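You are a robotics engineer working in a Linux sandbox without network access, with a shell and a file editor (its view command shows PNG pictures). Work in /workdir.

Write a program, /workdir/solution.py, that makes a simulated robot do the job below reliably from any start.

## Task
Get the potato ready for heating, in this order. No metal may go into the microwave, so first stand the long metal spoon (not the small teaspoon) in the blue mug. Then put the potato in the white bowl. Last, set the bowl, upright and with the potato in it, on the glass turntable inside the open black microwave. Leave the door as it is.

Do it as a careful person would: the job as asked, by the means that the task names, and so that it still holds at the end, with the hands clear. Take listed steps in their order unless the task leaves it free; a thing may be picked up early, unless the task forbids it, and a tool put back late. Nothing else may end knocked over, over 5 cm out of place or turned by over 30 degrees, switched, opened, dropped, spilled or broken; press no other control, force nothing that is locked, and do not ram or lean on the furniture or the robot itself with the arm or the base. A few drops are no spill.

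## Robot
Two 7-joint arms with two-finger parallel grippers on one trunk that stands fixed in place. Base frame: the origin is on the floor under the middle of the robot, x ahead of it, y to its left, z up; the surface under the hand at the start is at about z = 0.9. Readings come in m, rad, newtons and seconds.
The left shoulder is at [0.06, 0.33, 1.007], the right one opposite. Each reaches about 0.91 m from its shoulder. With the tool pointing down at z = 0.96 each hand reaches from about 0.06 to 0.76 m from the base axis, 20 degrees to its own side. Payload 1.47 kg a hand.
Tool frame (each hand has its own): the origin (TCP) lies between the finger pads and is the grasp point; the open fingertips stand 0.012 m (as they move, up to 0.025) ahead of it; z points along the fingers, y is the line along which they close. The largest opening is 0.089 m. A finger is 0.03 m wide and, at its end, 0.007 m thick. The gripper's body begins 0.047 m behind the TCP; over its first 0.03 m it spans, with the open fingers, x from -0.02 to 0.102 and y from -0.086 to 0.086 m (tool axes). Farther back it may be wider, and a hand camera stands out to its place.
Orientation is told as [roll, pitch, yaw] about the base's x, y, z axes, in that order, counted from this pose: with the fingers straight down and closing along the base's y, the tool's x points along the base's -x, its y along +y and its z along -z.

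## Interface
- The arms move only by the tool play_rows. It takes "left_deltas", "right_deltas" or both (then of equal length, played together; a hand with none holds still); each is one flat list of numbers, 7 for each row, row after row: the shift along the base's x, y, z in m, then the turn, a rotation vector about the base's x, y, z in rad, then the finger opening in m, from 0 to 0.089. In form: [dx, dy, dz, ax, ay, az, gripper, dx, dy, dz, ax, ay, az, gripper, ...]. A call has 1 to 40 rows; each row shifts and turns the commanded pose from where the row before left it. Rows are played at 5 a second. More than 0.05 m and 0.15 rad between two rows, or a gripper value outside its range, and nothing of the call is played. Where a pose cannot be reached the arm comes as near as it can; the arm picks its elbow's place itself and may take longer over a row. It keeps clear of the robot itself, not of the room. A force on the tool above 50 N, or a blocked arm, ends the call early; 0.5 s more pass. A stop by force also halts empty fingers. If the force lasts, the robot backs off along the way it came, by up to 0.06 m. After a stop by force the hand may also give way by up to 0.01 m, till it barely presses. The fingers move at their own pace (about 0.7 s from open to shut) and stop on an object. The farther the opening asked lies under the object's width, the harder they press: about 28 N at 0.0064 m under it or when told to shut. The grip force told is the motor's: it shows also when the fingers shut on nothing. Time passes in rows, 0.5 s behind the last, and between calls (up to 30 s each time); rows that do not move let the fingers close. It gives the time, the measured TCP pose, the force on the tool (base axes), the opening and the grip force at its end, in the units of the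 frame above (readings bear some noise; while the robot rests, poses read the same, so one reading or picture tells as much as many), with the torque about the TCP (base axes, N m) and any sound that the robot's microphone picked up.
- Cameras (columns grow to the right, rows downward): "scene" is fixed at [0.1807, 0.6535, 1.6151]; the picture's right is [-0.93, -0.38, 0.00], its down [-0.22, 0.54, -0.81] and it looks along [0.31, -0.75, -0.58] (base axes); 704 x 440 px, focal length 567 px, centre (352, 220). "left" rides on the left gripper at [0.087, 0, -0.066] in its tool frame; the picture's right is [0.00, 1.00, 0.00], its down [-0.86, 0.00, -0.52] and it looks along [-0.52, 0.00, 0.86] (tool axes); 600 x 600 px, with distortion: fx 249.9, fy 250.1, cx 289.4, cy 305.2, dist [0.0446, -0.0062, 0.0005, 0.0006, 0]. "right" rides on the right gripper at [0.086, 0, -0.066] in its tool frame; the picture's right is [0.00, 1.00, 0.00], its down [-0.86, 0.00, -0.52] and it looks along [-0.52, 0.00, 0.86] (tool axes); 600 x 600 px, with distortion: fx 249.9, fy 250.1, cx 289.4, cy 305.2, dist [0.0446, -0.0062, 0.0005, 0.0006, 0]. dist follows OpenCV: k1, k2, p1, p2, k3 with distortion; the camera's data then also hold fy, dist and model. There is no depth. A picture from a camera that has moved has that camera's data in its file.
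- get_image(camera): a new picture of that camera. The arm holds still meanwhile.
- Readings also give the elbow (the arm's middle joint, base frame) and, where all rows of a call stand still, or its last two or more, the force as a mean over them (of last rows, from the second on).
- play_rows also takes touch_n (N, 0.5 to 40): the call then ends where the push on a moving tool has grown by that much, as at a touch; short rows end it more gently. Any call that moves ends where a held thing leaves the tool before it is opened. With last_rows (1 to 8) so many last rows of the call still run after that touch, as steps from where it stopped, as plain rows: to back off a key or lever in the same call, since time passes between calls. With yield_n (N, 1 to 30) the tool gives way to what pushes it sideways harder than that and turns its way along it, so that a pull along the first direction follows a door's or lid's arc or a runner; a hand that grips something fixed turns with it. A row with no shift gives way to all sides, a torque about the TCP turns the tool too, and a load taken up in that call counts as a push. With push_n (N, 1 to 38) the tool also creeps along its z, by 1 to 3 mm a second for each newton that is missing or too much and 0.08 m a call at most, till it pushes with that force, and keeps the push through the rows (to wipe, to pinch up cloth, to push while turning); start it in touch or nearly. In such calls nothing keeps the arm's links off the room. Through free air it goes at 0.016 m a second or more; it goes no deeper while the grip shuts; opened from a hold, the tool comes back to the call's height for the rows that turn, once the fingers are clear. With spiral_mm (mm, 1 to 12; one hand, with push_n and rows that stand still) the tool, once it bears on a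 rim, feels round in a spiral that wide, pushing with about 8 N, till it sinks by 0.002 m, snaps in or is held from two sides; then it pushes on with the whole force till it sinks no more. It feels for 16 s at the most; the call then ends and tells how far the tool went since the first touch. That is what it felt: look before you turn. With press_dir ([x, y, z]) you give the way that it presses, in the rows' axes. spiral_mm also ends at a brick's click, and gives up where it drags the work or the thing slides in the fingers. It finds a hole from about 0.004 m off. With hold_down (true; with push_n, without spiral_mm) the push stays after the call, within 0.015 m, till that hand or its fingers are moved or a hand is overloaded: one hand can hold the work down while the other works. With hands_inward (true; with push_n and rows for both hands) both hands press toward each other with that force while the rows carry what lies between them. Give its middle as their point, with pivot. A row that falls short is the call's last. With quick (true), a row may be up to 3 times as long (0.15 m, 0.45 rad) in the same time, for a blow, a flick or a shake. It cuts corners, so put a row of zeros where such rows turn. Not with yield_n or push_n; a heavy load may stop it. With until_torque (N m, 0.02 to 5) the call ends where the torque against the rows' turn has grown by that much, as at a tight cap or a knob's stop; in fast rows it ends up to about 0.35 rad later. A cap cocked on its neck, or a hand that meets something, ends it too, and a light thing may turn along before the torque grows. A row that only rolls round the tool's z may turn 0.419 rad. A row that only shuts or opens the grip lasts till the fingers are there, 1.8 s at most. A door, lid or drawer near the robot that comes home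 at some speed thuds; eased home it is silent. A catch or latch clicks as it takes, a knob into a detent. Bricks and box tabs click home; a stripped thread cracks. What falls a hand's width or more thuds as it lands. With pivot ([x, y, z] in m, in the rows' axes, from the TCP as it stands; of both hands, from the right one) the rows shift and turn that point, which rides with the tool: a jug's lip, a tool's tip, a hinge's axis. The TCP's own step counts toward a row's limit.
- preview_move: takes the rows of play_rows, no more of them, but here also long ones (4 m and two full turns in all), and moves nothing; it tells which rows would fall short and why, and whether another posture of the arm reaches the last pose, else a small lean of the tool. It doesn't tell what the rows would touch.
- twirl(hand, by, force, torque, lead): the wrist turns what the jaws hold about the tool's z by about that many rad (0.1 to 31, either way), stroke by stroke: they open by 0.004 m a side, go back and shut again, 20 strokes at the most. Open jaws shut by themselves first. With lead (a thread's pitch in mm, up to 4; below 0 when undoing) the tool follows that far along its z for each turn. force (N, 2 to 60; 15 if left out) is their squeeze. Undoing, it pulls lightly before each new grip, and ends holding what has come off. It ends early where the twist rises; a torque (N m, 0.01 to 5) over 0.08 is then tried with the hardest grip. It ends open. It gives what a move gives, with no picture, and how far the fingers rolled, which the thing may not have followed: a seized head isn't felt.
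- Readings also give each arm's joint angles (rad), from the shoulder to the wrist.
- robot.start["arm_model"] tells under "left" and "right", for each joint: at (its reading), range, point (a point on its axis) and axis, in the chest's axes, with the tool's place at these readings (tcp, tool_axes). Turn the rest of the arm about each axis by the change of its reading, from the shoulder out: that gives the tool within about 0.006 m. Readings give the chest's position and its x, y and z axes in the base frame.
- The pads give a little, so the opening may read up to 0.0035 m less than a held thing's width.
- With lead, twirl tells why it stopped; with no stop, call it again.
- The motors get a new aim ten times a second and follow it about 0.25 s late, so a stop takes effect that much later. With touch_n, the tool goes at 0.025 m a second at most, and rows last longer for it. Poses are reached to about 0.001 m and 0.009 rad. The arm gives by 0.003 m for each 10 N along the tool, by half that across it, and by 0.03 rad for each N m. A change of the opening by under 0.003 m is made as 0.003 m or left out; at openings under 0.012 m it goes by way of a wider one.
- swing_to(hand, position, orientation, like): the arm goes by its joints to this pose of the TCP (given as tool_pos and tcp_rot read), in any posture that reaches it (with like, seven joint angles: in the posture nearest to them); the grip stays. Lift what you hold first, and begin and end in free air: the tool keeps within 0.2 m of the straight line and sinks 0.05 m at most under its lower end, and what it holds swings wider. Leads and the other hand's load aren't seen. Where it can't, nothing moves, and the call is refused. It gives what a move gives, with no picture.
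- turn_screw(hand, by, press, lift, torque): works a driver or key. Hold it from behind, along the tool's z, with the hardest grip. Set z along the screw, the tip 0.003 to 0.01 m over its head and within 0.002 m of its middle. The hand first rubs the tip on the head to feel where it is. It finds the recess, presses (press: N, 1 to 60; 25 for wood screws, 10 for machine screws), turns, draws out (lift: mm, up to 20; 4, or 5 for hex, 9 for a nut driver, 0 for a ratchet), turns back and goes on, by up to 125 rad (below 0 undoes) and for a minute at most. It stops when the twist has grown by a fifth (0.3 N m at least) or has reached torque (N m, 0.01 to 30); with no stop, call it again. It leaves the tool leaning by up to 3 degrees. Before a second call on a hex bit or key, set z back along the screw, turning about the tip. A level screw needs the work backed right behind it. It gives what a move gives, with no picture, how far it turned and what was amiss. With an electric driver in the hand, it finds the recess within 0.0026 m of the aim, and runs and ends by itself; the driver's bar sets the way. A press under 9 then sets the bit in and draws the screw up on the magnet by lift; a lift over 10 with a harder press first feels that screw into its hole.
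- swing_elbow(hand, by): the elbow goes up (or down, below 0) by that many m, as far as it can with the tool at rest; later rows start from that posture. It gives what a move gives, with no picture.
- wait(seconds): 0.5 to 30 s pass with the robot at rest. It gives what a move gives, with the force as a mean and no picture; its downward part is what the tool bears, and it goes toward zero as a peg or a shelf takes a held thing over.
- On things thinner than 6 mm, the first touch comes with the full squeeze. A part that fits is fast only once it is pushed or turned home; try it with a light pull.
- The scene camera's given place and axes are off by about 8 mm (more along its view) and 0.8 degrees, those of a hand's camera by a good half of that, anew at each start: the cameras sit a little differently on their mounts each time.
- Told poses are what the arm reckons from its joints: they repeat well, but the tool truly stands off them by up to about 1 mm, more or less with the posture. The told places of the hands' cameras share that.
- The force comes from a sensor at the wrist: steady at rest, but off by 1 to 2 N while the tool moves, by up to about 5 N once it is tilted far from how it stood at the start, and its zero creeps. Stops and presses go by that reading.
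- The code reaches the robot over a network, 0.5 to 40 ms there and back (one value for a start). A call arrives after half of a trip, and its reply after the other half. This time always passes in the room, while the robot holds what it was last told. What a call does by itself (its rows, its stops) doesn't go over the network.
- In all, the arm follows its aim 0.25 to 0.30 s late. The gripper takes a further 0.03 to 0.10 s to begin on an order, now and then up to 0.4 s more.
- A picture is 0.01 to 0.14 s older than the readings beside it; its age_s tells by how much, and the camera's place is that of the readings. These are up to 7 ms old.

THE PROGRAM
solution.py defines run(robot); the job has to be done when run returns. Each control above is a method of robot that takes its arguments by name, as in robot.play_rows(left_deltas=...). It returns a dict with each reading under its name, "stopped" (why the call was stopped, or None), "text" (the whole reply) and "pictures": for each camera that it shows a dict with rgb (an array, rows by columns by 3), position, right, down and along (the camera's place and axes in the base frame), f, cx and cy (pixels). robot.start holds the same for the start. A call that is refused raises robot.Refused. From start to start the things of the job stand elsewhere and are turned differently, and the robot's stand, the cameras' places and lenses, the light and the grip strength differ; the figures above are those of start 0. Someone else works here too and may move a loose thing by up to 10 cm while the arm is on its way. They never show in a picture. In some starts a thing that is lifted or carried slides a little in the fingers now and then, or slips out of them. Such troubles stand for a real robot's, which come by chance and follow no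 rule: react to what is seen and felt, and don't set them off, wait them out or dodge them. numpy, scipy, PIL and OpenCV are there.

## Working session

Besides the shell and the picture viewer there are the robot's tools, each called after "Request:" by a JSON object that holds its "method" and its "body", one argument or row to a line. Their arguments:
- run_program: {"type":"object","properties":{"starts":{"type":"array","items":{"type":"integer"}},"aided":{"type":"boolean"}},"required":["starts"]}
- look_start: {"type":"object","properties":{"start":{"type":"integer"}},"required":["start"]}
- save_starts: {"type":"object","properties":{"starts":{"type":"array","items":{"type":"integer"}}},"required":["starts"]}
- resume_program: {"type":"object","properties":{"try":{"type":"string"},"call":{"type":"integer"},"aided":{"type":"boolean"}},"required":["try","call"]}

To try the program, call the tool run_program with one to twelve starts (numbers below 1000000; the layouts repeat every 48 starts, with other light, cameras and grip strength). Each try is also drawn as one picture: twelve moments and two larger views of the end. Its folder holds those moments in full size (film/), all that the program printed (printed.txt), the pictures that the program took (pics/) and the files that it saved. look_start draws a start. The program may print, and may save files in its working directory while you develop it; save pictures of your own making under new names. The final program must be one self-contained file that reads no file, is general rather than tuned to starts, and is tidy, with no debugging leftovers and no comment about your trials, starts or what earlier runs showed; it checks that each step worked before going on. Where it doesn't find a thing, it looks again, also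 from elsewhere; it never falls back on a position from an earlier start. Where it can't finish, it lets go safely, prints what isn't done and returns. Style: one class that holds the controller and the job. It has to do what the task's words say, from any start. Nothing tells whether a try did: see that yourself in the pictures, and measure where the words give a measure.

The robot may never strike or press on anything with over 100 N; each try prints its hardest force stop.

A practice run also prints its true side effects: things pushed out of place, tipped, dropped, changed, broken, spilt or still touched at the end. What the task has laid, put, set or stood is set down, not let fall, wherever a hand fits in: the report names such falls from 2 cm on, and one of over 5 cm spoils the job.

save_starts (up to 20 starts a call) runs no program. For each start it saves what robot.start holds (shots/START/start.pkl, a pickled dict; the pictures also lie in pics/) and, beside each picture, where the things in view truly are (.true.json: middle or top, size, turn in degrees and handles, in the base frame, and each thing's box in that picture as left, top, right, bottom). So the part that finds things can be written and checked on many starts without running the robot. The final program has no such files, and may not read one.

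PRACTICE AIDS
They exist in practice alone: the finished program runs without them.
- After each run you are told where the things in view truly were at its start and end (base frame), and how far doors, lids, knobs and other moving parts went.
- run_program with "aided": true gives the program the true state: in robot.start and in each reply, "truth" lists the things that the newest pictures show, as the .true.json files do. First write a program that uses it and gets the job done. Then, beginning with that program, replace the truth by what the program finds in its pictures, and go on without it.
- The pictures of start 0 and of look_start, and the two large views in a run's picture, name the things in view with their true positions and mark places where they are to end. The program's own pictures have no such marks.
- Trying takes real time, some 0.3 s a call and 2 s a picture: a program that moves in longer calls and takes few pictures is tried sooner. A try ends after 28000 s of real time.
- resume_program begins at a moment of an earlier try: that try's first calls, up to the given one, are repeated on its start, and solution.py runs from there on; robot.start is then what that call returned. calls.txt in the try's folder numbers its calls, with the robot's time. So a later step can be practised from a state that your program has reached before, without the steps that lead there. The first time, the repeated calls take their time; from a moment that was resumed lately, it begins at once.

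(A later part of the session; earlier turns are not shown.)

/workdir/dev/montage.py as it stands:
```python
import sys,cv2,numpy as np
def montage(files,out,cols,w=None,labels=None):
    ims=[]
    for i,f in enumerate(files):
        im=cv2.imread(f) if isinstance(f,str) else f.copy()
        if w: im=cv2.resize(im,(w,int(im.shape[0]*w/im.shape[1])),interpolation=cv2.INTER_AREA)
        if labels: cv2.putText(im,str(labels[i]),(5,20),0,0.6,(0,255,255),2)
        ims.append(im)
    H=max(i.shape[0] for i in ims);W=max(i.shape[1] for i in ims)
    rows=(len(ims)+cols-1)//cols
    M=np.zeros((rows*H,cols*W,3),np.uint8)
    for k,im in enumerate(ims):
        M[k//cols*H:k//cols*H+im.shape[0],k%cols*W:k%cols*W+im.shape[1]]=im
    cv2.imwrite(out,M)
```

```bash
cd /workdir; sed -n 1,270p src/d_job.py
```

```text
    def start_on(self, plans):
        """Go to the first pose of the best plan that the arm can carry out; give that plan, or None."""
        rated = []
        for plan in sorted(plans, key=lambda plan: -plan.merit)[:40]:
            posture = self.best_posture("right", plan.poses, plan.ends)
            if posture is not None:
                rated.append((plan.merit + posture.merit, plan))
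            if len(rated) == 4:
                break
        return next((plan for _, plan in sorted(rated, key=lambda pair: -pair[0]) if self.go_to(plan.poses, ends=plan.ends)), None)

    def close_in(self, planner, name):
        """Hover over a thing until a look from there shows it where the plan has it; give that plan."""
        plan = None
        for _ in range(5):
            plans = planner()
            near = [new for new in plans if plan and new.kind == plan.kind and norm(new.poses[0][0] - plan.poses[0][0]) < 0.02]
            if near and self.room_for(near[0].poses, ends=near[0].ends) > 0.004:
                return near[0]
            plan = self.start_on(plans)
            if plan is None:
                break
            if self.watch(name) == np.inf:
                raise Setback(f"the {name} is no longer where it was")
        raise Setback(f"there is no free way to the {name}")

    def grip(self, name, widths, points, above, way_back):
        """Shut the fingers on a thing that should be of a width in this range."""
        self.sightings = None
        width = self.set_fingers(0.0)
        if not widths[0] < width < widths[1]:
            self.set_fingers(min(WIDE, width + 0.03), 3)
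            self.follow([above], touch_n=8)
            raise Setback(f"the fingers have missed the {name}")
        pose = joined(inverse(self.pose()), self.at.pop(name))
        self.held = Record(name=name, width=width, pose=pose, first_pose=pose, points=points, way_back=way_back)

    def as_held(self, poses):
        """These poses of the hand, corrected for how far the held thing has slid since it was gripped."""
        return [joined(joined(pose, self.held.first_pose), inverse(self.held.pose)) for pose in poses]

    def settle(self, load):
        """Lower the hand bit by bit until it bears clearly less than this load."""
        for _ in range(10):
            if self.state["right_force"][2] < load + 1.2:
                self.follow([raised(self.pose(), -0.0015)])

    def release(self, by):
        """Open the fingers gently by so much, and note where the thing is left."""
        held, self.held = self.held, None
        self.at[held.name] = joined(self.pose(), held.pose)
        self.set_fingers(min(WIDE, held.width + by), 4)

    def set_back(self):
        """Set what the hand holds down where it was taken from, or else below the hand."""
        *way, down = self.as_held(self.held.way_back)
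        if self.held.name == "bowl" or self.go_to([*way, down]):
            self.follow(way, 0.06)
        else:
            down = at_height(self.pose()[0], COUNTER + 0.03), self.pose()[1]
        load = self.state["right_force"][2]
        self.follow([raised(down, -0.025)], touch_n=3)
        self.settle(load)
        self.release(0.016)

    # ------------------------------------------------------------ looking

    def look(self, hand="right"):
        tool = self.pose(hand)
        hidden = hand_parts(self.state[hand + "_opening"])
        if hand == "right" and self.held and self.held.name == "potato":
            hidden.append(placed(1.15 * self.held.points, self.held.pose))
        view = view_of(self.robot.get_image(camera=hand)["pictures"][hand], self.mounts[hand], [placed(part, tool) for part in hidden])
        if self.spoon_in is not None:
            view.blocks = list(self.solids(hand, ["counter", "mug handle"]).items())
        return view

    def places_for(self, name, step, z):
        """Places on the free counter where a thing may be: near where it was, if that is known."""
        places = floor_grid((0.17, 0.85), (-0.65, 0.35), step, z)
        x, y, _ = placed(places, inverse(self.at["oven"])).T
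        free = np.min([solid(at_height(places, COUNTER + 0.03)) for solid in self.oven_solids().values()], axis=0) > 0.015
        free &= (x < OVEN_FRONT) & (y > -0.37) & ((x < -0.56) | (y < 0.25))
        return places[free & (apart(places, self.at[name][0]) < 0.14)] if name in self.at else places[free]

    def poses_for(self, name):
        if name == "spoon":
            return upright_poses(self.places_for(name, 0.005, COUNTER + 0.009), range(0, 360, 4))
        if name != "potato":
            return upright_poses(self.places_for(name, 0.006, COUNTER))
        places = self.places_for(name, 0.01, COUNTER + POTATO_HALF[2])
        if "bowl" in self.at:
            places[apart(places, self.at["bowl"][0]) < 0.06, 2] += BOWL_FLOOR
        return upright_poses(places, (0, 45, 90, 135))

    def find(self, name, views, poses=None):
        """Look for a thing in the views. Tell True if it is found, False if it is gone, None if they do not tell."""
        fits = search(views, name, self.poses_for(name) if poses is None else poses)
        stay = fitted(views, name, self.at[name]) if name in self.at else None
        good = [fit for fit in fits + [stay] if fit and fit.share - max(0, 0.6 - fit.seen) > SHAPES[name].needed]
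        if not good:
            return False if stay is None or stay.seen > 0.5 and stay.share < 0.4 else None
        best = max(good, key=lambda fit: fit.share + 0.1 * fit.seen + 0.05 * (fit is stay))
        moved = stay is None or apart(best.pose[0], self.at[name][0]) > 0.012
        self.at[name] = best.pose
        if name == "oven":
            self.at[name] = at_height(best.pose[0], 0), turn(UP, heading_at(best.pose))
        elif name == "mug" and moved:
            self.handle = mug_handle(views, best.pose[0])
        if self.sightings is not None and name in ("oven", "bowl", "mug"):
            self.sightings += [Record(name=name, edges=part, pose=self.at[name]) for part in best.edges]
        return True

    def find_spoon(self, views):
        """Look for the spoon in the bowl, in the mug and on the counter; tell whether it is found."""
        self.at.pop("spoon", None)
        if self.spoon_in != "mug" and "bowl" in self.at and self.find("spoon", views[:1], spoon_in_bowl(self.at["bowl"][0])):
            self.spoon_in = "bowl"
        elif "mug" in self.at and self.find_spoon_in_mug(views) > 0.57:
            self.spoon_in = "mug"
        else:
            self.at.pop("spoon", None)
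            self.spoon_in = "counter" if self.find("spoon", views) else None
        return "spoon" in self.at

    def find_spoon_in_mug(self, views):
        """Note the likeliest way for the spoon to lean in the mug; tell how well that shows."""
        poses = spoon_in_mug(self.at["mug"][0])
        shown, rod = np.sum([handle_likeness(view, self.at["mug"][0], poses) for view in views], axis=0)
        best = np.argmax(rod / (shown + 0.3))
        self.at["spoon"] = poses[0][best], poses[1][best]
        return rod[best] / (shown[best] + 0.3)

    def find_held_spoon(self, view):
        """Measure how the spoon lies between the fingers; tell how far its tip is from where it was thought to be."""
        if placed(SPOON_TIP, self.held.first_pose)[0] < 0:  # its head is behind the fingers, out of sight
            return 0.0
        blank_out(view, self.at["mug"][0] + ring(MUG_RADIUS - 0.0015, 36) + MUG_HEIGHT * UP, 0.008)
        tool = self.pose()
        thought = joined(tool, self.held.pose)

        def shift(fit):
            return norm(placed(SPOON_TIP, fit.pose) - placed(SPOON_TIP, thought))

        fits = search([view], "held spoon", slid_poses(tool, self.held.first_pose), 10) + [fitted([view], "held spoon", thought)]
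        best = max(fits, key=lambda fit: fit.share - min(0.15, 5 * shift(fit)))
        if best.share < SHAPES["held spoon"].needed:
            return np.inf
        self.held.pose = joined(inverse(tool), best.pose)
        return shift(best)

    def find_held_bowl(self):
        """Measure how the bowl hangs in the fingers; tell whether it has slid."""
        view, tool = self.look(), self.pose()
        thought = joined(tool, self.held.pose)
        best = max((fitted([view], "held bowl", pose) for pose in [thought] + sagged_poses(tool, self.held.first_pose)),
                   key=lambda fit: fit.share)
        slid = best.share > SHAPES["held bowl"].needed and norm(best.pose[0] - thought[0]) > 0.006
        if slid:
            self.held.pose = joined(inverse(tool), best.pose)
        return slid

    def adjust_mounts(self):
        """Work out how the cameras sit on their mounts, such that their sightings of the same things agree."""
        used = [seen for seen in self.sightings if apart(seen.pose[0], self.at[seen.name][0]) < 0.02]
        names, start = sorted({seen.name for seen in used}), dict(self.at)

        def errors(values):
            for mount, steps in zip(self.mounts.values(), values.reshape(-1, 6)):
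                mount[:] = steps * MOUNT_DOUBT
            for name, steps in zip(names, values.reshape(-1, 6)[2:]):
                self.at[name] = nudged(start[name], steps * SHAPES[name].play * [1, 1, 0, 0, 0, 1])
            return np.concatenate([misses(seen.edges, self.at[seen.name]) * seen.edges.weights for seen in used] + [1.5 * values])

        first = np.concatenate([mount / MOUNT_DOUBT for mount in self.mounts.values()] + [np.zeros(6 * len(names))])
        errors(optimize.least_squares(errors, first, loss="soft_l1", f_scale=1.5, max_nfev=15).x)

    def get_ready(self):
        """Put the left camera over the counter, out of the right arm's way, and find the microwave."""
        if not self.go_to([(np.array([0.30, 0.33, 1.36]), hand_axes(-80, 22))], hand="left"):
            raise Setback("the left arm cannot get out of the way")
        poses = upright_poses(floor_grid((0.7, 1.1), (-0.6, 0.1), 0.013, 0), range(-45, 21, 5))
        for y, heading in ((-0.17, 0), (-0.2, -20), (-0.1, 20)):
            if "oven" not in self.at and self.go_to([(np.array([0.42, y, 1.27]), hand_axes(heading, 30))]):
                view = self.look()
                if self.find("oven", [view], poses):
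                    self.find("bowl", [view])
        if "oven" not in self.at:
            raise Setback("the microwave is not to be seen")
        for roll in (40, -40):
            ahead = hand_axes(self.inward(), 30)
            if self.go_to([(self.in_oven(-0.38, 0, COUNTER + 0.27), turn(ahead @ [-0.52, 0, 0.86], roll) @ ahead)]):
                self.find("oven", [self.look()], poses)
                self.adjust_mounts()

    def survey(self):
        """Look over the counter until all the things are found, from further places if need be."""
        missing = {"bowl", "mug", "potato", "spoon"} - ({"bowl", "potato"} if self.bowl_is_in() else set())
        for x, y in ((-0.53, 0), (-0.56, 0.14), (-0.5, -0.12), (-0.38, 0), (-0.62, 0)):
            places = [(self.in_oven(x, y, COUNTER + 0.37) + 0.1 * level(heading), hand_axes(heading, tilt))
                      for heading, tilt in ((0, -12), (180, -20))]
            if self.start_on([Record(merit=0, poses=[pose], ends=None) for pose in places]) is None:
                continue
            views = [self.look(), self.look("left")]
            for name in ("bowl", "mug", "potato"):
                if name in missing and self.find(name, views[:1]):
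                    missing.remove(name)
                elif name in missing:
                    self.at.pop(name, None)
            if self.sightings is not None:
                self.sightings += [Record(name=name, edges=fit.edges[0], pose=fit.pose) for name in ("bowl", "mug") if name in self.at
                                   for fit in [fitted(views[1:], name, self.at[name])] if fit.share > 0.6]
                self.adjust_mounts()
            if "mug" in self.at:
                self.handle = mug_handle(views, self.at["mug"][0])
            if "spoon" in missing and self.find_spoon(views):
                missing.remove("spoon")
            if not missing:
                return
        raise Setback("not to be found: the " + " and the ".join(sorted(missing)))

    def watch(self, wanted):
        """Look with both cameras where the things are; tell how far the wanted one has moved, infinity if it is gone."""
        views, before = [self.look(), self.look("left")], dict(self.at)
        found = {name: self.find(name, views) for name in ("bowl", "mug", "potato")
                 if name in self.at and not (name == "potato" and self.potato_is_in())}
        if self.sightings is not None:
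            self.adjust_mounts()
        moved = {name for name in found if apart(self.at[name][0], before[name][0]) > 0.01}
        if self.held and self.held.name == "spoon":
            if placed(SPOON_TIP, joined(self.pose(), self.held.pose))[2] > COUNTER + MUG_HEIGHT:
                self.find_held_spoon(views[0])
        elif self.spoon_in == "mug" and "mug" in moved:
            self.find_spoon_in_mug(views)
        elif wanted == "spoon":
            found["spoon"] = self.find("spoon", views[:1], spoon_in_bowl(self.at["bowl"][0]) if self.spoon_in == "bowl" else None)
        if found.get(wanted) is False or "bowl" in moved and self.held is None:
            return np.inf
        return apart(self.at[wanted][0], before[wanted][0])

    def potato_is_in(self):
        return "potato" in self.at and "bowl" in self.at and apart(self.at["potato"][0], self.at["bowl"][0]) < 0.045

    def bowl_is_in(self, within=-OVEN_FRONT):
        return "bowl" in self.at and apart(self.at["bowl"][0], self.in_oven(0, 0)) < within

    # ------------------------------------------------------------ the spoon

    def spoon_plans(self):
        """Ways to grip the spoon's handle: near its end if that is in the air, else where it arches over the counter."""
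        along, plans = self.at["spoon"][1][:, 0], []
        if self.spoon_in == "bowl":
            place, pitch = [0, 0, -0.007], np.degrees(np.arcsin(along[2])) - 33
            ways = itertools.product([0], (0, -12, 12), (0, 15, -15, 28, -28))
        else:
            place, pitch = [-0.034, 0, 0], 0
            ways = itertools.product((0, 180), (0, -10, 10), (0, 12, -12))
        for flip, tilt, roll in ways:
            r = turn(along, roll) @ hand_axes(heading_of(along) + flip, pitch + tilt)
            p = placed(np.array(place), self.at["spoon"]) - 0.005 * r[:, 2]
            p[2] += max(0, COUNTER + 0.001 - placed(hand_points(SPOON_OPENING), (p, r))[:, 2].min())
            poses = [drawn_back((p, r), 0.08), (p, r), (p + 0.1 * UP - 0.02 * level(heading_of(along)), r)]
            gap = self.tool_gap(hand_points(SPOON_OPENING), poses, ["spoon", "counter"])
            if gap > 0.004:
                merit = min(gap, 0.012) - 0.0002 * (abs(tilt) + abs(roll)) + 0.00003 * flip
                plans.append(Record(kind=(flip, tilt, roll), merit=merit, poses=poses, ends=None))
        return plans

    def mug_plans(self):
        """Ways to bring the held spoon head first into the mug, so that it leans as it will come to rest."""
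```

```bash
cd /workdir; sed -n 270,520p src/d_job.py; cat src/x_dev.py
```

```text
        """Ways to bring the held spoon head first into the mug, so that it leans as it will come to rest."""
        tip, along = placed(SPOON_TIP, self.held.pose), self.held.pose[1][:, 0]
        own = axes(along, np.array([0, -np.sign(along[0]), 0]))
        spoon, shut, slack = placed(self.held.points, self.held.pose), hand_points(0.01), hand_points(0.04)
        plans = []
        for heading, (side, lean, cost) in itertools.product(range(-30, 211, 15), MUG_LEANS):
            def pose(lean, offset, z):
                way = level(heading + side)
                r = axes(UP + np.tan(np.radians(lean)) * way, level(heading + 90)) @ own.T
                return self.at["mug"][0] + offset * way + z * UP - r @ tip, r
            poses = [pose(lean / 3, 0, MUG_HEIGHT + 0.06), pose(lean / 3, 0, MUG_HEIGHT + 0.018),
                     pose(lean / 2, -0.0001 * lean, 0.05), pose(lean, -0.0005 * lean, MUG_FLOOR)]
            away = raised(drawn_back(poses[-1], 0.06), 0.02)
            gap = min(self.tool_gap(shut, poses), self.tool_gap(slack, [poses[-1], away]),
                      self.tool_gap(spoon, poses, ["mug", "mug handle", "counter"]) + 0.01)
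            if gap > 0.008:
                merit = min(gap, 0.025) - cost - 0.00006 * abs(heading - 105)
                plans.append(Record(kind=(heading, side), merit=merit, poses=poses + [away], ends=None))
        return plans

    def stand_spoon(self):
        self.set_fingers(SPOON_OPENING)
        above, grasp, lifted = self.close_in(self.spoon_plans, "spoon").poses
        self.follow([above, drawn_back(grasp, 0.03)])
        self.follow([grasp], touch_n=4)
        self.grip("spoon", (0.002, 0.02), spoon_points(18), above, [lifted, grasp])
        self.follow([lifted], 0.08)
        self.find_held_spoon(self.look())
        for attempt in range(4):
            above, over, half, down, away = self.close_in(self.mug_plans, "mug").poses
            self.follow([above, over], 0.08)
            if attempt > 1 or self.find_held_spoon(self.look()) < 0.015:
                self.follow([half, down, raised(down, -0.008)], touch_n=2.5)
                if self.watch("mug") < 0.012 and self.pose()[0][2] < down[0][2] + 0.025:
                    break
            self.follow([over, above], 0.06)
        else:
            raise Setback("the spoon does not go into the mug")
        self.release(0.028)
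        self.spoon_in = "mug"
        self.follow([away], 0.06)

    # ------------------------------------------------------------ the potato

    def potato_plans(self):
        wide, plans = hand_points(WIDE), []
        for flip, off, tilt, roll in itertools.product((0, 180), (0, 12, -12, 24, -24), (0, 15, -15, 28, -28), (0, 12, -12, 22, -22)):
            heading = heading_at(self.at["potato"]) + flip + off
            grasp = self.at["potato"][0] + (0.008 + 0.0002 * abs(roll)) * UP, hand_axes(heading, tilt, roll)
            poses = [drawn_back(grasp, 0.09), grasp, raised(grasp, 0.095)]
            gap = min(self.tool_gap(wide, poses, ["potato", "counter"]), self.tool_gap(wide, [grasp], ["potato"]) + 0.01)
            if gap > 0.004:
                merit = min(gap, 0.02) - 0.0003 * (abs(off) + abs(roll)) - 0.0002 * abs(tilt)
                plans.append(Record(kind=(flip, off, tilt, roll), merit=merit, poses=poses, ends=None))
        return plans

    def laying_plans(self):
        """Ways to lay the held potato in the bowl, best with its flat side to where the bowl will be gripped."""
        holding, plans = hand_points(0.078), []
        tilt = np.degrees(np.arcsin(self.held.pose[1][2, 0]) * np.sign(-self.held.pose[1][0, 0]))
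        for flip, off in itertools.product((0, 180), (0, 30, -30, 60, -60, 90)):
            r = hand_axes(self.inward() + flip + off, tilt)
            down = self.at["bowl"][0] + (BOWL_FLOOR + POTATO_HALF[2]) * UP - r @ (self.held.pose[0] * [1, 0, 1]), r
            poses = [raised(down, 0.09), down]
            gap = self.tool_gap(holding, poses, ["bowl", "counter"])
            if gap > 0.008:
                merit = min(gap, 0.02) - 0.0001 * abs(off) - 0.001 * norm(turn_between(self.pose()[1], r))
                plans.append(Record(kind=(flip, off), merit=merit, poses=poses, ends=None))
        return plans

    def fill_bowl(self):
        above, grasp, lifted = self.close_in(self.potato_plans, "potato").poses
        self.follow([above, drawn_back(grasp, 0.045)])
        self.follow([grasp], touch_n=4)
        self.grip("potato", (0.045, 0.082), SHAPES["potato"].points[::3], above, [lifted, grasp])
        self.follow([lifted], 0.08)
        for _ in range(3):
            over, down = self.close_in(self.laying_plans, "bowl").poses
            self.follow([over, raised(down, 0.07)])
            self.follow([raised(down, -0.012)], touch_n=2.5)
            if self.watch("bowl") < 0.015 and self.pose()[0][2] < down[0][2] + 0.03:
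                break
            self.follow([over], 0.06)
        else:
            raise Setback("the potato does not go into the bowl")
        self.release(0.014)
        self.follow([over], 0.06)

    # ------------------------------------------------------------ the bowl

    @staticmethod
    def rim_hold(foot, side, heading, off=0.0):
        """The pose with the bowl's wall between the fingers, on its left (1) or right (-1) side, or so far off it."""
        wall = turn([1, 0, 0], -side * RIM_FLARE) @ UP
        sine, cosine = np.sin(np.radians(RIM_PITCH)), np.cos(np.radians(RIM_PITCH))
        r = axes(cosine * level(0) - sine * wall, -sine * level(0) - cosine * wall)
        p = [0, side * RIM_OUT, RIM_UP] + off * unit(wall - r[:, 2])
        return joined((foot, turn(UP, heading)), (p, r))

    def oven_poses(self, side):
        """The hand's way with the bowl from before the microwave to the turntable's front, and out without it."""
        entry = self.inward() + side * RIM_ENTRY
        stations = [(PORCH, COUNTER + CARRY, 0), (PORCH, TURNTABLE + 0.035, 0), (-0.095, TURNTABLE + 0.035, 0),
                    (-0.071, TURNTABLE + 0.012, 0), (-0.07, TURNTABLE, 0), (-0.074, TURNTABLE, 0.06), (-0.16, TURNTABLE, 0.07)]
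        return [self.rim_hold(self.in_oven(x, 0, z), side, entry, off) for x, z, off in stations]

    def bowl_plans(self):
        """Ways to grip the bowl's rim and carry it to the front of the microwave, low if nothing is in the way."""
        foot, porch, plans = self.at["bowl"][0], self.in_oven(PORCH, 0, COUNTER), []
        ends = {side: self.postures_before(self.oven_poses(side)) for side in (1, -1)}
        for side, off, height in itertools.product((1, -1), range(-120, 121, 15), (CARRY, 0.11)):
            entry = self.inward() + side * RIM_ENTRY
            above, grasp = self.rim_hold(foot, side, entry + off, 0.07), self.rim_hold(foot, side, entry + off)
            carry = [self.rim_hold(foot + share * (porch - foot) + height * UP, side, entry + (1 - share) * off)
                     for share in np.linspace(0, 1, 7)] + self.oven_poses(side)[:1]
            load = np.vstack([hand_points(0.016), placed(lathe(BOWL_PROFILE[::2] + BOWL_PROFILE[-1:], 20) + foot, inverse(grasp))])
            gap = min(self.tool_gap(hand_points(RIM_OPENING), [above, grasp], ["bowl", "potato", "counter"]),
                      self.tool_gap(load, [grasp] + carry, ["bowl", "potato", "counter"]))
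            if gap > 0.006:
                beside = self.tool_gap(hand_points(RIM_OPENING), [grasp], ["bowl", "counter"])
                merit = min(gap, 0.025) + 2 * min(beside, 0.001) - 0.00003 * abs(off) - 0.002 * side - 0.1 * height
                plans.append(Record(kind=(side, off, height), merit=merit, poses=[above, grasp, *carry], ends=ends[side]))
        return plans

    def load_oven(self):
        self.set_fingers(RIM_OPENING)
        plan = self.close_in(self.bowl_plans, "bowl")
        above, grasp, *carry = plan.poses
        self.follow([above])
        self.follow([grasp], touch_n=4)
        self.grip("bowl", (0.003, 0.024), lathe(BOWL_PROFILE, 20), above, [carry[0], grasp])
        del self.at["potato"]
        self.follow(carry[:1], 0.04)
        self.find_held_bowl()
        self.follow(self.as_held(carry), 0.1)
        self.put_bowl_in(*self.oven_poses(plan.kind[0]))

    def put_bowl_in(self, porch, high, mouth, low, down, off, out):
        self.held.way_back = [porch, raised(porch, -CARRY)]
        self.find_held_bowl()
        if not self.free_the_elbow(self.as_held([high, mouth, low, down, off, out])):
            raise Setback("the arm cannot reach into the microwave")
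        self.held.way_back.insert(0, high)
        self.bowl_left = True
        self.follow(self.as_held([high, (high[0] + 0.05 * level(self.inward()), high[1])]), 0.08)
        self.find_held_bowl()
        for _ in range(5):
            way, load = self.as_held([mouth, low, raised(down, -0.012)]), self.state["right_force"][2]
            if self.tool_gap(hand_points(self.held.width), way, ["turntable"]) < 0.001 or self.room_for(way) < 0.003:
                raise Setback("the bowl hangs too crooked to go into the microwave")
            self.follow(way, touch_n=3)
            if not self.find_held_bowl() and apart(self.pose()[0], way[-1][0]) < 0.008:
                break
        else:
            raise Setback("the bowl catches on its way in")
        self.settle(load)
        self.release(0.016)
        p, r = self.pose()
        self.follow([(p + off[0] - down[0], r)], touch_n=4)
        self.follow([(p + out[0] - down[0], r)], 0.08)

    def look_into_oven(self):
        """Note where the bowl stands in the microwave, if it does, and whether the potato shows in it."""
        places = placed(floor_grid((-0.14, 0.07), (-0.08, 0.08), 0.003, TURNTABLE), self.at["oven"])
        self.at.pop("bowl", None)
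        self.at.pop("potato", None)
        for x, z in ((-0.24, 0.265), (-0.3, 0.24)):
            if self.go_to([(self.in_oven(x, 0, COUNTER + z), hand_axes(self.inward(), 35))]):
                view = self.look()
                best = max(search([view], "rim", upright_poses(places), 8), key=lambda fit: fit.share, default=None)
                if best and best.share > SHAPES["rim"].needed:
                    self.at["bowl"] = at_height(best.pose[0], TURNTABLE), best.pose[1]
                    if potato_shows(view, self.at["bowl"][0]):
                        self.at["potato"] = raised(self.at["bowl"], BOWL_FLOOR + POTATO_HALF[2])
                        return

    def centre_bowl(self):
        """Slide the bowl to the turntable's middle, with both fingertips against its rim."""
        foot, goal = self.at["bowl"][0], self.in_oven(-0.003, 0)
        heading = self.inward() + np.clip((heading_of(goal - foot) - self.inward() + 180) % 360 - 180, -25, 25)
        r, way = hand_axes(heading, 62), level(heading)
        touch = foot + (BOWL_HEIGHT - 0.003) * UP - 0.07 * way - 0.0226 * r[:, 2]
        before, near, pushed = ((touch + along * way, r) for along in (-0.09, -0.02, (goal - foot) @ way))
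        self.set_fingers(0.05)
        if not self.go_to([before, near, pushed]):
            raise Setback("there is no free way to push the bowl")
        self.follow([near])
        self.follow([pushed], touch_n=10)
        self.follow([before], 0.08)

    # ------------------------------------------------------------ the job as a whole

    def take_stock(self):
        """Free the hand, and see where everything is."""
        if "oven" not in self.at:
            self.get_ready()
        self.held = None
        self.back_off()
        self.set_fingers(WIDE)
        if self.bowl_left:
            self.look_into_oven()
        self.survey()

    def next_step(self):
        """What is to be done next, as things were last seen; None if nothing is."""
        if self.spoon_in != "mug":
            return self.stand_spoon
        if not self.bowl_is_in():
            return self.load_oven if self.potato_is_in() else self.fill_bowl
        return None if self.bowl_is_in(CENTRED) else self.centre_bowl

    def lacks(self):
        """What has not been seen to be as it should."""
        checks = {"the spoon is not in the mug": self.spoon_in == "mug",
                  "the potato is not in the bowl": self.potato_is_in(),
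                  "the bowl is not on the turntable's middle": self.bowl_is_in(CENTRED)}
        return [lack for lack, holds in checks.items() if not holds]

    def attempt(self, step):
        """Carry out a step; tell whether it ran to its end."""
        try:
            step()
            return True
        except (Setback, self.robot.Refused) as setback:
            print(f"Setback: {setback}")
            return False

    def run(self):
        for _ in range(ROUNDS):
            if not self.attempt(self.take_stock):
                continue
            if self.next_step() is None:
                break
            self.attempt(self.next_step())
            for _ in range(3):
                if self.held:
                    self.attempt(self.set_back)
        self.attempt(self.back_off)
        if self.lacks():
            print("Not done: " + "; ".join(self.lacks()) + ".")
        else:
            print("Done: the spoon stands in the mug, and the bowl with the potato on the turntable.")


# ------------------------------------------------------------ dev
import pickle, time as _time
LOG = open('log.txt', 'w', buffering=1)


class Dev(PotatoJob):
    count = 0
    truth = {}

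    def note(self, *what):
        print(f"{self.state['time']:6.1f}", *what, file=LOG)

    def where(self):
        s = self.state
        return f"p={s['right_tool_pos']} F={s['right_force']} o={s['right_opening']}"

    def take(self, reply, feeling=False):
        extra = [l for l in reply['text'].split('\n') if l and not l.startswith(('left', 'right', 'time', 'chest', 'truth', 'stopped'))]
        self.state = reply
        if reply['stopped'] or extra:
            self.note('STOP', str(reply['stopped'])[:60], [e[:150] for e in extra], self.where())
        PotatoJob.take(self, reply, feeling)

    def look(self, hand="right"):
        import sys
        tag = sys._getframe(1).f_code.co_name.replace('_', '')
        if tag.startswith('<'): tag = sys._getframe(2).f_code.co_name.replace('_', '')
        real, me = self.robot, self

        class Spy:
            def get_image(self, camera):
                r = real.get_image(camera=camera)
                me.count += 1
                pic = dict(r['pictures'][hand]); pic['rgb'] = cv2.imencode('.png', pic['rgb'])[1]
                pickle.dump({'pic': pic, 'truth': r.get('truth', []), 'last': {k: v for k, v in me.state.items() if k not in ('pictures', 'truth', 'text')},
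                             'at': me.at, 'mounts': me.mounts, 'held': me.held, 'handle': me.handle, 'spoon_in': me.spoon_in}, open(f'p{me.count:02d}_{tag}_{hand}.pkl', 'wb'))
                me.note(f'look p{me.count:02d}', tag, hand)
                for t in r.get('truth', []):
                    c = np.array(t.get('centre', t.get('top', [0, 9, 0])), float)
                    n = {'microwave cavity': 'oven', 'cereal bowl': 'bowl'}.get(t['name'], t['name'])
                    if n in ('oven', 'bowl', 'mug', 'potato', 'spoon') and c[1] < 0.5:
                        if n == 'mug': c = c - 0.018 * level(t['yaw'])
                        old = me.truth.get(n)
                        if old is None or norm(old[0] - c) > 0.003: me.note('   TRUTH', n, c.round(3), t['yaw'], t.get('tilt'))
                        me.truth[n] = (c, t['yaw'])
                        if n == 'spoon':
                            s = np.radians(90 - abs(90 - t['tilt']))
                            me.truth['tip'] = (c + 0.0945 * (np.cos(s) * level(t['yaw']) - np.sin(s) * UP), 0)
                return r
        self.robot = Spy()
        try:
            return PotatoJob.look(self, hand)
        finally:
            self.robot = real

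    def err(self, name, pose):
        if name not in self.truth: return f'at {pose[0].round(3)} {heading_at(pose):.0f}'
        c, yaw = self.truth[name]
        if name == 'tip': return f'e={apart(placed(SPOON_TIP, pose), c) * 1000:.0f}'
        if name == 'spoon': return f'e={norm(placed(np.array([-0.0555, 0, 0]), pose) - c) * 1000:.0f}'
        return f'e={apart(pose[0], c) * 1000:.1f}' + (f' a={(self.handle - yaw + 180) % 360 - 180:.0f}' if name == 'mug' else f' a={(heading_at(pose) - yaw + 90) % 180 - 90:.0f}' if name == 'potato' else '')

    def find(self, name, views, poses=None):
        global fitted
        real, fits = fitted, []
        def spy(*a):
            fits.append(real(*a)); return fits[-1]
        fitted = spy
        try: result = PotatoJob.find(self, name, views, poses)
        finally: fitted = real
        own = [f for f in fits if name in self.at and norm(f.pose[0] - self.at[name][0]) < 0.012]
        show = lambda fs: '%.2f/%.2f' % max([(f.share, f.seen) for f in fs], default=(0, 0))
        self.note('  find', name, result, show(own), 'other', show([f for f in fits if not any(f is o for o in own)]), self.err(name, self.at[name]) if name in self.at else '')
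        return result

    def find_spoon_in_mug(self, views):
        score = PotatoJob.find_spoon_in_mug(self, views)
        self.note(f'  find in mug {score:.2f}', self.err('spoon', self.at['spoon']))
        return score

    def find_held_spoon(self, view):
        before = placed(SPOON_TIP, self.held.pose)
        result = PotatoJob.find_held_spoon(self, view)
        pose = joined(self.pose(), self.held.pose)
        self.note(f'  find held {fitted([view], "held spoon", pose).share:.2f} tip moved', ((placed(SPOON_TIP, self.held.pose) - before) * 1000).round(), self.err('tip', pose))
        return result

    def adjust_mounts(self):
        PotatoJob.adjust_mounts(self)
        self.note('  mounts', *[np.r_[m[:3] * 1000, np.degrees(m[3:])].round(1).tolist() for m in self.mounts.values()], *[n + ' ' + self.err(n, self.at[n]) for n in ('oven', 'bowl', 'mug') if n in self.at])

    def start_on(self, plans):
        t = _time.process_time()
        plan = PotatoJob.start_on(self, plans)
        if plan is None or hasattr(plan, 'kind'): self.note('plan', len(plans), plan and (plan.kind, round(float(plan.merit), 4)), f'cpu {_time.process_time() - t:.1f}')
        return plan

    def attempt(self, step):
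        self.note('STEP', step.__name__)
        try:
            step()
            return True
        except (Setback, self.robot.Refused) as setback:
            self.note('SETBACK', str(setback)[:150], self.where()); print('Setback', step.__name__, str(setback)[:60])
            return False

    def look_into_oven(self):
        PotatoJob.look_into_oven(self); r = 'bowl' in self.at
        self.note('  in oven', r, 'potato' in self.at, r and self.err('bowl', self.at['bowl']))
        return r

    def find_held_bowl(self):
        global fitted
        real, fits = fitted, []
        def spy(*a):
            fits.append(real(*a)); return fits[-1]
        fitted = spy
        try: result = PotatoJob.find_held_bowl(self)
        finally: fitted = real
        pose = joined(self.pose(), self.held.pose); b = max(fits, key=lambda f: f.share); c = self.truth.get('bowl', [np.zeros(3)])[0]
        self.note(f'  heldbowl {result} {b.share:.2f} tilt {np.degrees(np.arccos(b.pose[1][2, 2])):.0f} fit e={norm(placed(0.034 * UP, b.pose) - c) * 1000:.0f} kept e={norm(placed(0.034 * UP, pose) - c) * 1000:.0f}', self.where())
        return result

    def grip(self, name, *a):
        self.note('grip', name, self.where())
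        PotatoJob.grip(self, name, *a)
        self.note('gripped', name, self.where())

    def release(self, by):
        self.note('release', self.held.name, self.where())
        PotatoJob.release(self, by)


def run(robot):
    job = Dev(robot)
    try:
        job.run()
    except Exception:
        import traceback
        traceback.print_exc(file=LOG); print(traceback.format_exc()[-400:])
    job.note('END cpu', round(_time.process_time()))
```

```bash
cd /workdir; cat dev/sum.py; ls runs/031_start20001 runs/031_start20001/*/ | head -80; for d in runs/031_*; do echo == $d; grep -E "STEP|SETBACK|in mug|in oven|heldbowl|END" $d/log.txt 2>/dev/null | cut -c1-90 | awk '{printf "%s | ", $0} END {print ""}' | sed 's/  */ /g' | cut -c1-900; done
```

```text
import sys,re,glob,numpy as np
for d in sorted([d for a in sys.argv[1:] for d in glob.glob(a)],key=lambda d:(d.split('/')[-1][:3],int(d.split('start')[-1]))):
    L=open(d+'/log.txt').read().split('\n'); out=[]
    def mx(name):
        es=[float(m.group(1)) for l in L for m in [re.search(r'find '+name+r' True.* e=([\d.]+)',l)] if m][(3 if name=='oven' else 1 if name=='bowl' else 0):]
        sh=[float(m.group(1)) for l in L for m in [re.search(r'find '+name+r' True ([\d.]+)',l)] if m]
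        ot=[float(m.group(1)) for l in L for m in [re.search(r'find '+name+r' .* other ([\d.]+)',l)] if m]
        return f"{name[0]}:{max(es,default=0):.0f}mm {min(sh,default=0):.2f}>{max(ot,default=0):.2f}"
    held=[l.split('held')[1].split() for l in L if 'find held' in l]
    steps=''.join({'stand_spoon':'S','fill_bowl':'P','load_oven':'B','centre_bowl':'C','take_stock':'.'}.get(l.split()[-1],'?') if 'STEP' in l else '!' if 'SETBACK' in l else '' for l in L)
    print(d.split('start')[-1],steps,*[mx(n) for n in('bowl','mug','potato','spoon')],'held',[h[0]+h[-1][1:] for h in held if h[-1].startswith('e=')],L[-2].split()[0]+'s')
    for l in L:
        if 'SETBACK' in l or 'Error' in l: print('     ',l[:120])
    for n in ('mug','potato','bowl'):
        T=[(float(l.split()[0]),np.array(l.split('[')[1].split(']')[0].split(),float)) for l in L if 'TRUTH '+n in l]
        g=min([float(l.split()[0]) for l in L if 'grip '+n in l],default=1e9)
        for (t0,a),(t1,b) in zip(T,T[1:]):
            if t1<g: print('      MOVED',n,t1,a,b)
    print('      ',*[m.group(1)[0]+m.group(2)[0]+'%.0f'%(float(m.group(3))*1000-900)+('F'+m.group(4) if m.group(2)=='bowl' else '') for l in L for m in [re.search(r'(gripped|release) (\w+) p=\[.*?, .*?, (.*?)\] F=\[.*?, .*?, (.*?)\]',l)] if m],'tipmoved',*['%.0f'%np.linalg.norm(np.array(l.split('[')[1].split(']')[0].split(),float)) for l in L if 'find held' in l])
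    print('       heldbowl',*[m.group(1)[0]+m.group(2)+'/'+m.group(3)+'°/'+m.group(4) for l in L for m in [re.search(r'heldbowl (\w+) ([\d.]+) tilt (\d+) fit e=(\d+)',l)] if m],'| oven',*[l.split('in oven')[1].replace('True','T').replace('False','F') for l in L if 'in oven' in l])
runs/031_start20001:
calls.txt
film
film.png
log.txt
p01_getready_right.pkl
p02_getready_right.pkl
p03_getready_right.pkl
p04_survey_right.pkl
p05_survey_left.pkl
p06_watch_right.pkl
p07_watch_left.pkl
p08_standspoon_right.pkl
p09_watch_right.pkl
p10_watch_left.pkl
p11_standspoon_right.pkl
p12_watch_right.pkl
p13_watch_left.pkl
p14_survey_right.pkl
p15_survey_left.pkl
p16_watch_right.pkl
p17_watch_left.pkl
p18_watch_right.pkl
p19_watch_left.pkl
p20_watch_right.pkl
p21_watch_left.pkl
p22_survey_right.pkl
p23_survey_left.pkl
p24_watch_right.pkl
p25_watch_left.pkl
p26_findheldbowl_right.pkl
p27_findheldbowl_right.pkl
p28_findheldbowl_right.pkl
p29_findheldbowl_right.pkl
p30_lookintooven_right.pkl
p31_survey_right.pkl
p32_survey_left.pkl
p33_lookintooven_right.pkl
p34_survey_right.pkl
p35_survey_left.pkl
pics
printed.txt
solution.py

runs/031_start20001/film/:
00_0s.png
01_14s.png
02_35s.png
03_47s.png
04_57s.png
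05_83s.png
06_95s.png
07_112s.png
08_128s.png
09_144s.png
10_173s.png
11_184s.png

runs/031_start20001/pics/:
000_left.json
000_left.png
000_right.json
000_right.png
000_scene.json
000_scene.png
015_right.json
015_right.png
018_right.json
018_right.png
020_right.json
020_right.png
032_right.json
032_right.png
033_left.json
033_left.png
037_right.json
037_right.png
038_left.json
038_left.png
045_right.json
== runs/031_start20001
 0.0 STEP take_stock | 38.2 STEP stand_spoon | 74.0 STEP take_stock | 78.6 find in mug 0.72 at [0.289 0.061 1.049] 104 | 78.6 STEP fill_bowl | 105.3 STEP take_stock | 110.0 find in mug 0.73 at [0.289 0.062 1.049] 104 | 110.0 STEP load_oven | 128.2 look p26 findheldbowl right | 128.2 heldbowl False 0.76 tilt 2 fit e=1077 kept e=1079 p=[0.4446, -0.1758, 0.9761] F=[ | 132.4 look p27 findheldbowl right | 132.4 heldbowl False 0.74 tilt 2 fit e=1162 kept e=1161 p=[0.5579, -0.2266, 0.9752] F=[ | 135.7 look p28 findheldbowl right | 135.7 heldbowl False 0.62 tilt 3 fit e=1252 kept e=1252 p=[0.6055, -0.2391, 1.0518] F=[ | 143.7 look p29 findheldbowl right | 143.7 heldbowl False 0.69 tilt 4 fit e=1313 kept e=1311 p=[0.7406, -0.2768, 1.0184] F=[ | 151.0 STEP take_stock | 154.9 in oven True True at [ 0.81 -0.262 0.965] -0 | 160.0 find in mug 0.72 at [0.289 0.062 1.049] 104 | 160.0 STEP centre_bowl | 
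== runs/031_start20002
 0.0 STEP take_stock | 34.4 STEP stand_spoon | 68.9 STEP take_stock | 74.1 find in mug 0.72 at [0.356 0.109 1.039] 62 | 74.1 STEP fill_bowl | 101.3 STEP take_stock | 106.2 find in mug 0.72 at [0.356 0.11 1.031] 86 | 106.2 STEP load_oven | 125.3 look p26 findheldbowl right | 125.3 heldbowl False 0.74 tilt 1 fit e=1104 kept e=1102 p=[0.5119, -0.182, 0.9754] F=[- | 130.4 look p27 findheldbowl right | 130.4 heldbowl False 0.66 tilt 1 fit e=1194 kept e=1190 p=[0.6085, -0.2241, 0.977] F=[- | 133.7 look p28 findheldbowl right | 133.7 heldbowl False 0.46 tilt 2 fit e=1282 kept e=1278 p=[0.6558, -0.2391, 1.05] F=[-2 | 142.0 look p29 findheldbowl right | 142.0 heldbowl False 0.52 tilt 2 fit e=1333 kept e=1338 p=[0.7904, -0.2763, 1.0133] F=[ | 150.3 STEP take_stock | 154.3 in oven True True at [ 0.858 -0.259 0.965] -0 | 159.4 find in mug 0.72 at [0.356 0.11 1.035] 86 | 159.4 STEP centre_bowl | 173.
== runs/031_start20004
 0.0 STEP take_stock | 32.7 STEP stand_spoon | 66.9 STEP take_stock | 71.5 find in mug 0.72 at [0.311 0.067 1.039] 118 | 71.5 STEP fill_bowl | 99.0 STEP take_stock | 103.8 find in mug 0.72 at [0.312 0.066 1.043] 118 | 103.8 STEP load_oven | 130.8 look p26 findheldbowl right | 130.8 heldbowl False 0.72 tilt 1 fit e=1100 kept e=1098 p=[0.5122, -0.132, 0.9758] F=[1 | 134.9 look p27 findheldbowl right | 134.9 heldbowl True 0.66 tilt 2 fit e=1187 kept e=1187 p=[0.6087, -0.1755, 0.976] F=[0. | 138.2 look p28 findheldbowl right | 138.2 heldbowl False 0.68 tilt 3 fit e=1271 kept e=1273 p=[0.6519, -0.1883, 1.0508] F=[ | 146.3 look p29 findheldbowl right | 146.3 heldbowl False 0.68 tilt 1 fit e=1332 kept e=1331 p=[0.7858, -0.2266, 1.0144] F=[ | 156.3 STEP take_stock | 160.4 in oven True True at [ 0.854 -0.209 0.965] -0 | 172.9 find in mug 0.73 at [0.312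 0.066 1.031] 106 | 172.9 STEP centre_bowl | 
== runs/031_start20005
 0.0 STEP take_stock | 33.0 STEP stand_spoon | 69.5 STEP take_stock | 74.5 find in mug 0.71 at [0.403 0.221 1.031] 104 | 74.5 STEP fill_bowl | 100.9 STEP take_stock | 105.6 find in mug 0.67 at [0.405 0.222 1.026] 102 | 105.6 STEP load_oven | 131.2 look p26 findheldbowl right | 131.2 heldbowl False 0.76 tilt 1 fit e=1097 kept e=1095 p=[0.5132, -0.0829, 0.9746] F=[ | 136.1 look p27 findheldbowl right | 136.1 heldbowl False 0.62 tilt 0 fit e=1181 kept e=1178 p=[0.6119, -0.1248, 0.9769] F=[ | 139.5 look p28 findheldbowl right | 139.5 heldbowl False 0.48 tilt 3 fit e=1272 kept e=1267 p=[0.6593, -0.1396, 1.0511] F=[ | 147.7 look p29 findheldbowl right | 147.7 heldbowl False 0.58 tilt 1 fit e=1329 kept e=1325 p=[0.7936, -0.1771, 1.0144] F=[ | 156.1 STEP take_stock | 160.0 in oven True True at [ 0.863 -0.162 0.965] -0 | 165.2 find in mug 0.70 at [0.404 0.223 1.026] 102 | 165.2 STEP centre_bowl |
== runs/031_start20007
 0.0 STEP take_stock | 36.0 STEP stand_spoon | 70.3 STEP take_stock | 74.8 find in mug 0.71 at [0.302 0.168 1.035] 118 | 74.8 STEP fill_bowl | 101.2 STEP take_stock | 105.9 find in mug 0.71 at [0.303 0.168 1.035] 118 | 105.9 STEP load_oven | 131.9 look p26 findheldbowl right | 131.9 heldbowl False 0.74 tilt 1 fit e=1102 kept e=1101 p=[0.5123, -0.1322, 0.9757] F=[ | 136.3 look p27 findheldbowl right | 136.3 heldbowl False 0.67 tilt 0 fit e=1187 kept e=1185 p=[0.6111, -0.1746, 0.9768] F=[ | 139.6 look p28 findheldbowl right | 139.6 heldbowl False 0.68 tilt 0 fit e=1277 kept e=1275 p=[0.66, -0.1869, 1.0509] F=[0. | 147.8 look p29 findheldbowl right | 147.8 heldbowl False 0.64 tilt 1 fit e=1334 kept e=1333 p=[0.7924, -0.2272, 1.0131] F=[ | 155.1 STEP take_stock | 159.0 in oven True True at [ 0.861 -0.213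 0.965] -0 | 171.5 find in mug 0.70 at [0.305 0.168 1.031] 104 | 171.5 STEP centre_bowl |
== runs/031_start20008
 0.0 STEP take_stock | 39.0 STEP stand_spoon | 72.9 STEP take_stock | 77.5 find in mug 0.66 at [0.29 0.017 1.046] 92 | 77.5 STEP fill_bowl | 104.0 STEP take_stock | 108.7 find in mug 0.62 at [0.292 0.02 1.035] 102 | 108.7 STEP load_oven | 136.3 look p26 findheldbowl right | 136.3 heldbowl False 0.71 tilt 1 fit e=1104 kept e=1104 p=[0.5118, -0.1828, 0.9763] F=[ | 140.4 look p27 findheldbowl right | 140.4 heldbowl False 0.68 tilt 1 fit e=1193 kept e=1192 p=[0.6096, -0.2249, 0.9768] F=[ | 143.7 look p28 findheldbowl right | 143.7 heldbowl False 0.65 tilt 1 fit e=1282 kept e=1280 p=[0.6567, -0.239, 1.0499] F=[1 | 151.9 look p29 findheldbowl right | 151.9 heldbowl False 0.65 tilt 1 fit e=1343 kept e=1340 p=[0.7913, -0.277, 1.0145] F=[1 | 160.3 STEP take_stock | 164.2 in oven True True at [ 0.861 -0.261 0.965] -0 | 177.7 find in mug 0.67 at [0.29 0.019 1.026] 104 | 177.7 STEP centre_bowl | 192
== runs/031_start20009
 0.0 STEP take_stock | 34.9 STEP stand_spoon | 69.3 STEP take_stock | 73.9 find in mug 0.75 at [0.307 0.114 1.043] 102 | 73.9 STEP fill_bowl | 100.2 STEP take_stock | 104.9 find in mug 0.75 at [0.306 0.112 1.046] 104 | 104.9 STEP load_oven | 130.9 look p26 findheldbowl right | 130.9 heldbowl False 0.75 tilt 1 fit e=1100 kept e=1099 p=[0.5132, -0.1306, 0.9757] F=[ | 135.0 look p27 findheldbowl right | 135.0 heldbowl False 0.76 tilt 2 fit e=1185 kept e=1182 p=[0.6106, -0.1741, 0.9755] F=[ | 138.4 look p28 findheldbowl right | 138.4 heldbowl False 0.63 tilt 1 fit e=1276 kept e=1273 p=[0.659, -0.187, 1.0512] F=[-0 | 146.8 look p29 findheldbowl right | 146.8 heldbowl False 0.66 tilt 1 fit e=1335 kept e=1331 p=[0.7933, -0.225, 1.0138] F=[- | 154.2 STEP take_stock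 | 158.1 in oven True True at [ 0.863 -0.208 0.965] -0 | 170.1 find in mug 0.75 at [0.306 0.113 1.043] 104 | 170.1 STEP centre_bowl |
== runs/031_start20010
 0.0 STEP take_stock | 38.0 STEP stand_spoon | 72.3 STEP take_stock | 76.9 find in mug 0.73 at [0.338 0.106 1.031] 116 | 76.9 STEP fill_bowl | 103.5 STEP take_stock | 108.3 find in mug 0.74 at [0.34 0.105 1.035] 102 | 108.3 STEP load_oven | 134.5 look p26 findheldbowl right | 134.5 heldbowl False 0.75 tilt 1 fit e=1101 kept e=1100 p=[0.511, -0.1329, 0.9767] F=[- | 138.6 look p27 findheldbowl right | 138.6 heldbowl False 0.61 tilt 1 fit e=1186 kept e=1183 p=[0.6107, -0.1731, 0.9753] F=[ | 142.1 look p28 findheldbowl right | 142.1 heldbowl False 0.59 tilt 0 fit e=1276 kept e=1273 p=[0.6578, -0.1862, 1.0511] F=[ | 150.4 look p29 findheldbowl right | 150.4 heldbowl False 0.62 tilt 1 fit e=1334 kept e=1331 p=[0.7927, -0.226, 1.0131] F=[0 | 158.1 STEP take_stock | 162.1 in oven True True at [ 0.863 -0.209 0.965] -0 | 167.2 find in mug 0.72 at [0.338 0.106 1.031] 116 | 167.2 STEP centre_bowl | 
== runs/031_start20011
 0.0 STEP take_stock | 35.8 STEP stand_spoon | 69.8 STEP take_stock | 73.9 find in mug 0.62 at [0.257 0.144 1.031] 122 | 73.9 STEP fill_bowl | 100.6 STEP take_stock | 105.3 find in mug 0.64 at [0.258 0.142 1.026] 122 | 105.3 STEP load_oven | 133.9 look p26 findheldbowl right | 133.9 heldbowl False 0.57 tilt 10 fit e=1079 kept e=1071 p=[0.4634, -0.0828, 0.9753] F= | 138.0 look p27 findheldbowl right | 138.0 heldbowl True 0.63 tilt 1 fit e=1153 kept e=1153 p=[0.559, -0.1238, 0.9764] F=[-0 | 141.4 look p28 findheldbowl right | 141.4 heldbowl False 0.60 tilt 1 fit e=1235 kept e=1236 p=[0.602, -0.1393, 1.0451] F=[- | 149.4 look p29 findheldbowl right | 149.4 heldbowl False 0.67 tilt 1 fit e=1295 kept e=1294 p=[0.737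, -0.1773, 1.0151] F=[0 | 156.8 STEP take_stock | 161.0 in oven True True at [ 0.809 -0.16 0.965] -0 | 166.1 find in mug 0.63 at [0.257 0.145 1.031] 124 | 166.1 STEP centre_bowl | 
== runs/031_start20012
 0.0 STEP take_stock | 32.8 STEP stand_spoon | 68.0 STEP take_stock | 73.0 find in mug 0.71 at [0.231 0.168 1.026] 106 | 73.0 STEP fill_bowl | 104.2 STEP take_stock | 109.0 find in mug 0.70 at [0.237 0.171 1.031] 100 | 109.0 STEP load_oven | 135.2 look p26 findheldbowl right | 135.2 heldbowl False 0.77 tilt 1 fit e=1077 kept e=1074 p=[0.4638, -0.0815, 0.9753] F=[ | 139.3 look p27 findheldbowl right | 139.3 heldbowl True 0.72 tilt 1 fit e=1154 kept e=1154 p=[0.5601, -0.1227, 0.9765] F=[1 | 142.6 look p28 findheldbowl right | 142.6 heldbowl False 0.71 tilt 1 fit e=1240 kept e=1240 p=[0.6027, -0.1383, 1.0503] F=[ | 150.9 look p29 findheldbowl right | 150.9 heldbowl False 0.65 tilt 1 fit e=1294 kept e=1293 p=[0.7368, -0.1755, 1.0138] F=[ | 158.2 STEP take_stock | 162.2 in oven True True at [ 0.807 -0.159 0.965] -0 | 167.3 find in mug 0.71 at [0.231 0.168 1.026] 106 | 167.3 STEP centre_bowl |
```

```bash
cd /workdir; cat dev/see.py dev/pk.py dev/job0.py; ls runs/031_start20001/pics | tail -12; cat runs/031_start20001/printed.txt
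```

```text
import sys,glob,pickle,time; sys.path.insert(0,'/workdir/dev')
import pk
from montage import montage
exec(open('/workdir/src/a_head.py').read()+open('/workdir/src/b_see.py').read())
def tool_of(last,hand): return np.array(last[hand+'_tool_pos']), Rotation.from_euler('xyz',last[hand+'_tcp_rot']).as_matrix()@HAND_DOWN
def lv(f,mount=None):
    d=pk.load(f); hand='left' if f.endswith('left.pkl') else 'right'; tool=tool_of(d['last'],hand)
    v=view_of(d['pic'],np.zeros(6) if mount is None else mount,[placed(p,tool) for p in hand_parts(d['last'][hand+'_opening'])])
    v.tool=tool; v.hand=hand; v.last=d['last']; v.name=f.split('/')[-2][4:]+' '+f.split('/')[-1][:-4]
    v.T={t['name']:t for t in d.get('truth',[]) if t.get('centre',[0,0])[1]<0.5}
    return v
def canvas(v,mask=False):
    im=np.clip(v.rgb[:,:,::-1],0,255).astype(np.uint8).copy()
    if mask: im[v.clear==0]=im[v.clear==0]//2+np.array([0,0,90],np.uint8)
    return im
def dots(im,px,col=(0,255,0),k=1,r=1):
    for p in px:
        if np.abs(p).max()<3000: cv2.circle(im,tuple(int(x) for x in np.round(((p+0.5)*k-0.5)*16)),int(r*16),col,-1,cv2.LINE_AA,4)
def crop(v,px_list,size=300,pad=15,cols=((0,255,0),(0,0,255),(255,0,255),(255,255,0))):
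    a=np.clip(np.vstack(px_list),0,599); c=(a.min(0)+a.max(0))/2; h=(a.max(0)-a.min(0)).max()/2+pad; k=size/(2*h); o=c-h
    im=cv2.warpAffine(canvas(v),np.array([[k,0,-k*o[0]],[0,k,-k*o[1]]]),(size,size),flags=cv2.INTER_CUBIC)
    for px,col in zip(px_list,cols): dots(im,(px-o)*k,col,r=1.1)
    return im
def shot(fit,i=0,size=300,pad=15):
    e=fit.edges[i]; px=project(e.view,placed(e.points,fit.pose)); return crop(e.view,[px[e.seen],px[~e.seen]],size,pad)
def tpos(n,T):
    t=T.get({'oven':'microwave cavity','bowl':'cereal bowl'}.get(n,n))
    if t is None: return None
    c=np.array(t.get('centre',t.get('top')))
    return c-0.018*level(t['yaw']) if n=='mug' else c
import pickle,cv2,glob,numpy as np
def load(f):
    d=pickle.load(open(f,'rb')); d['pic']['rgb']=cv2.imdecode(d['pic']['rgb'],1); return d
def bgr(f): return load(f)['pic']['rgb'][:,:,::-1].copy()
def mont(fs,out,cols=3,w=None):
    from montage import montage
    montage([bgr(f) for f in fs],out,cols,w,[f.split('/')[-1][:-4] for f in fs])
if __name__=='__main__':
    import sys
    fs=[f for a in sys.argv[4:] for f in sorted(glob.glob(a))]
    mont(fs,sys.argv[1],int(sys.argv[2]),int(sys.argv[3]))
import sys,pickle,glob,time; sys.path.insert(0,'/workdir/dev')
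exec(''.join(open(f'/workdir/src/{n}.py').read() for n in ('a_head','b_see','c_motion','d_job')))
class Stub: pass
def job_at(f):
    f=glob.glob(f)[0]; d=pickle.load(open(f,'rb')); r=Stub(); r.start=pickle.load(open('/workdir/shots/0/start.pkl','rb'))
    J=PotatoJob(r); J.state=d['last']; J.at=d['at']; J.mounts=d['mounts']; J.handle=d.get('handle',0); J.held=d['held']; J.spoon_in=d['spoon_in']; J.sightings=None
    return J,d
114_right.json
114_right.png
116_right.json
116_right.png
117_left.json
117_left.png
127_right.json
127_right.png
130_right.json
130_right.png
131_left.json
131_left.png
Done: the spoon stands in the mug, and the bowl with the potato on the turntable.
```

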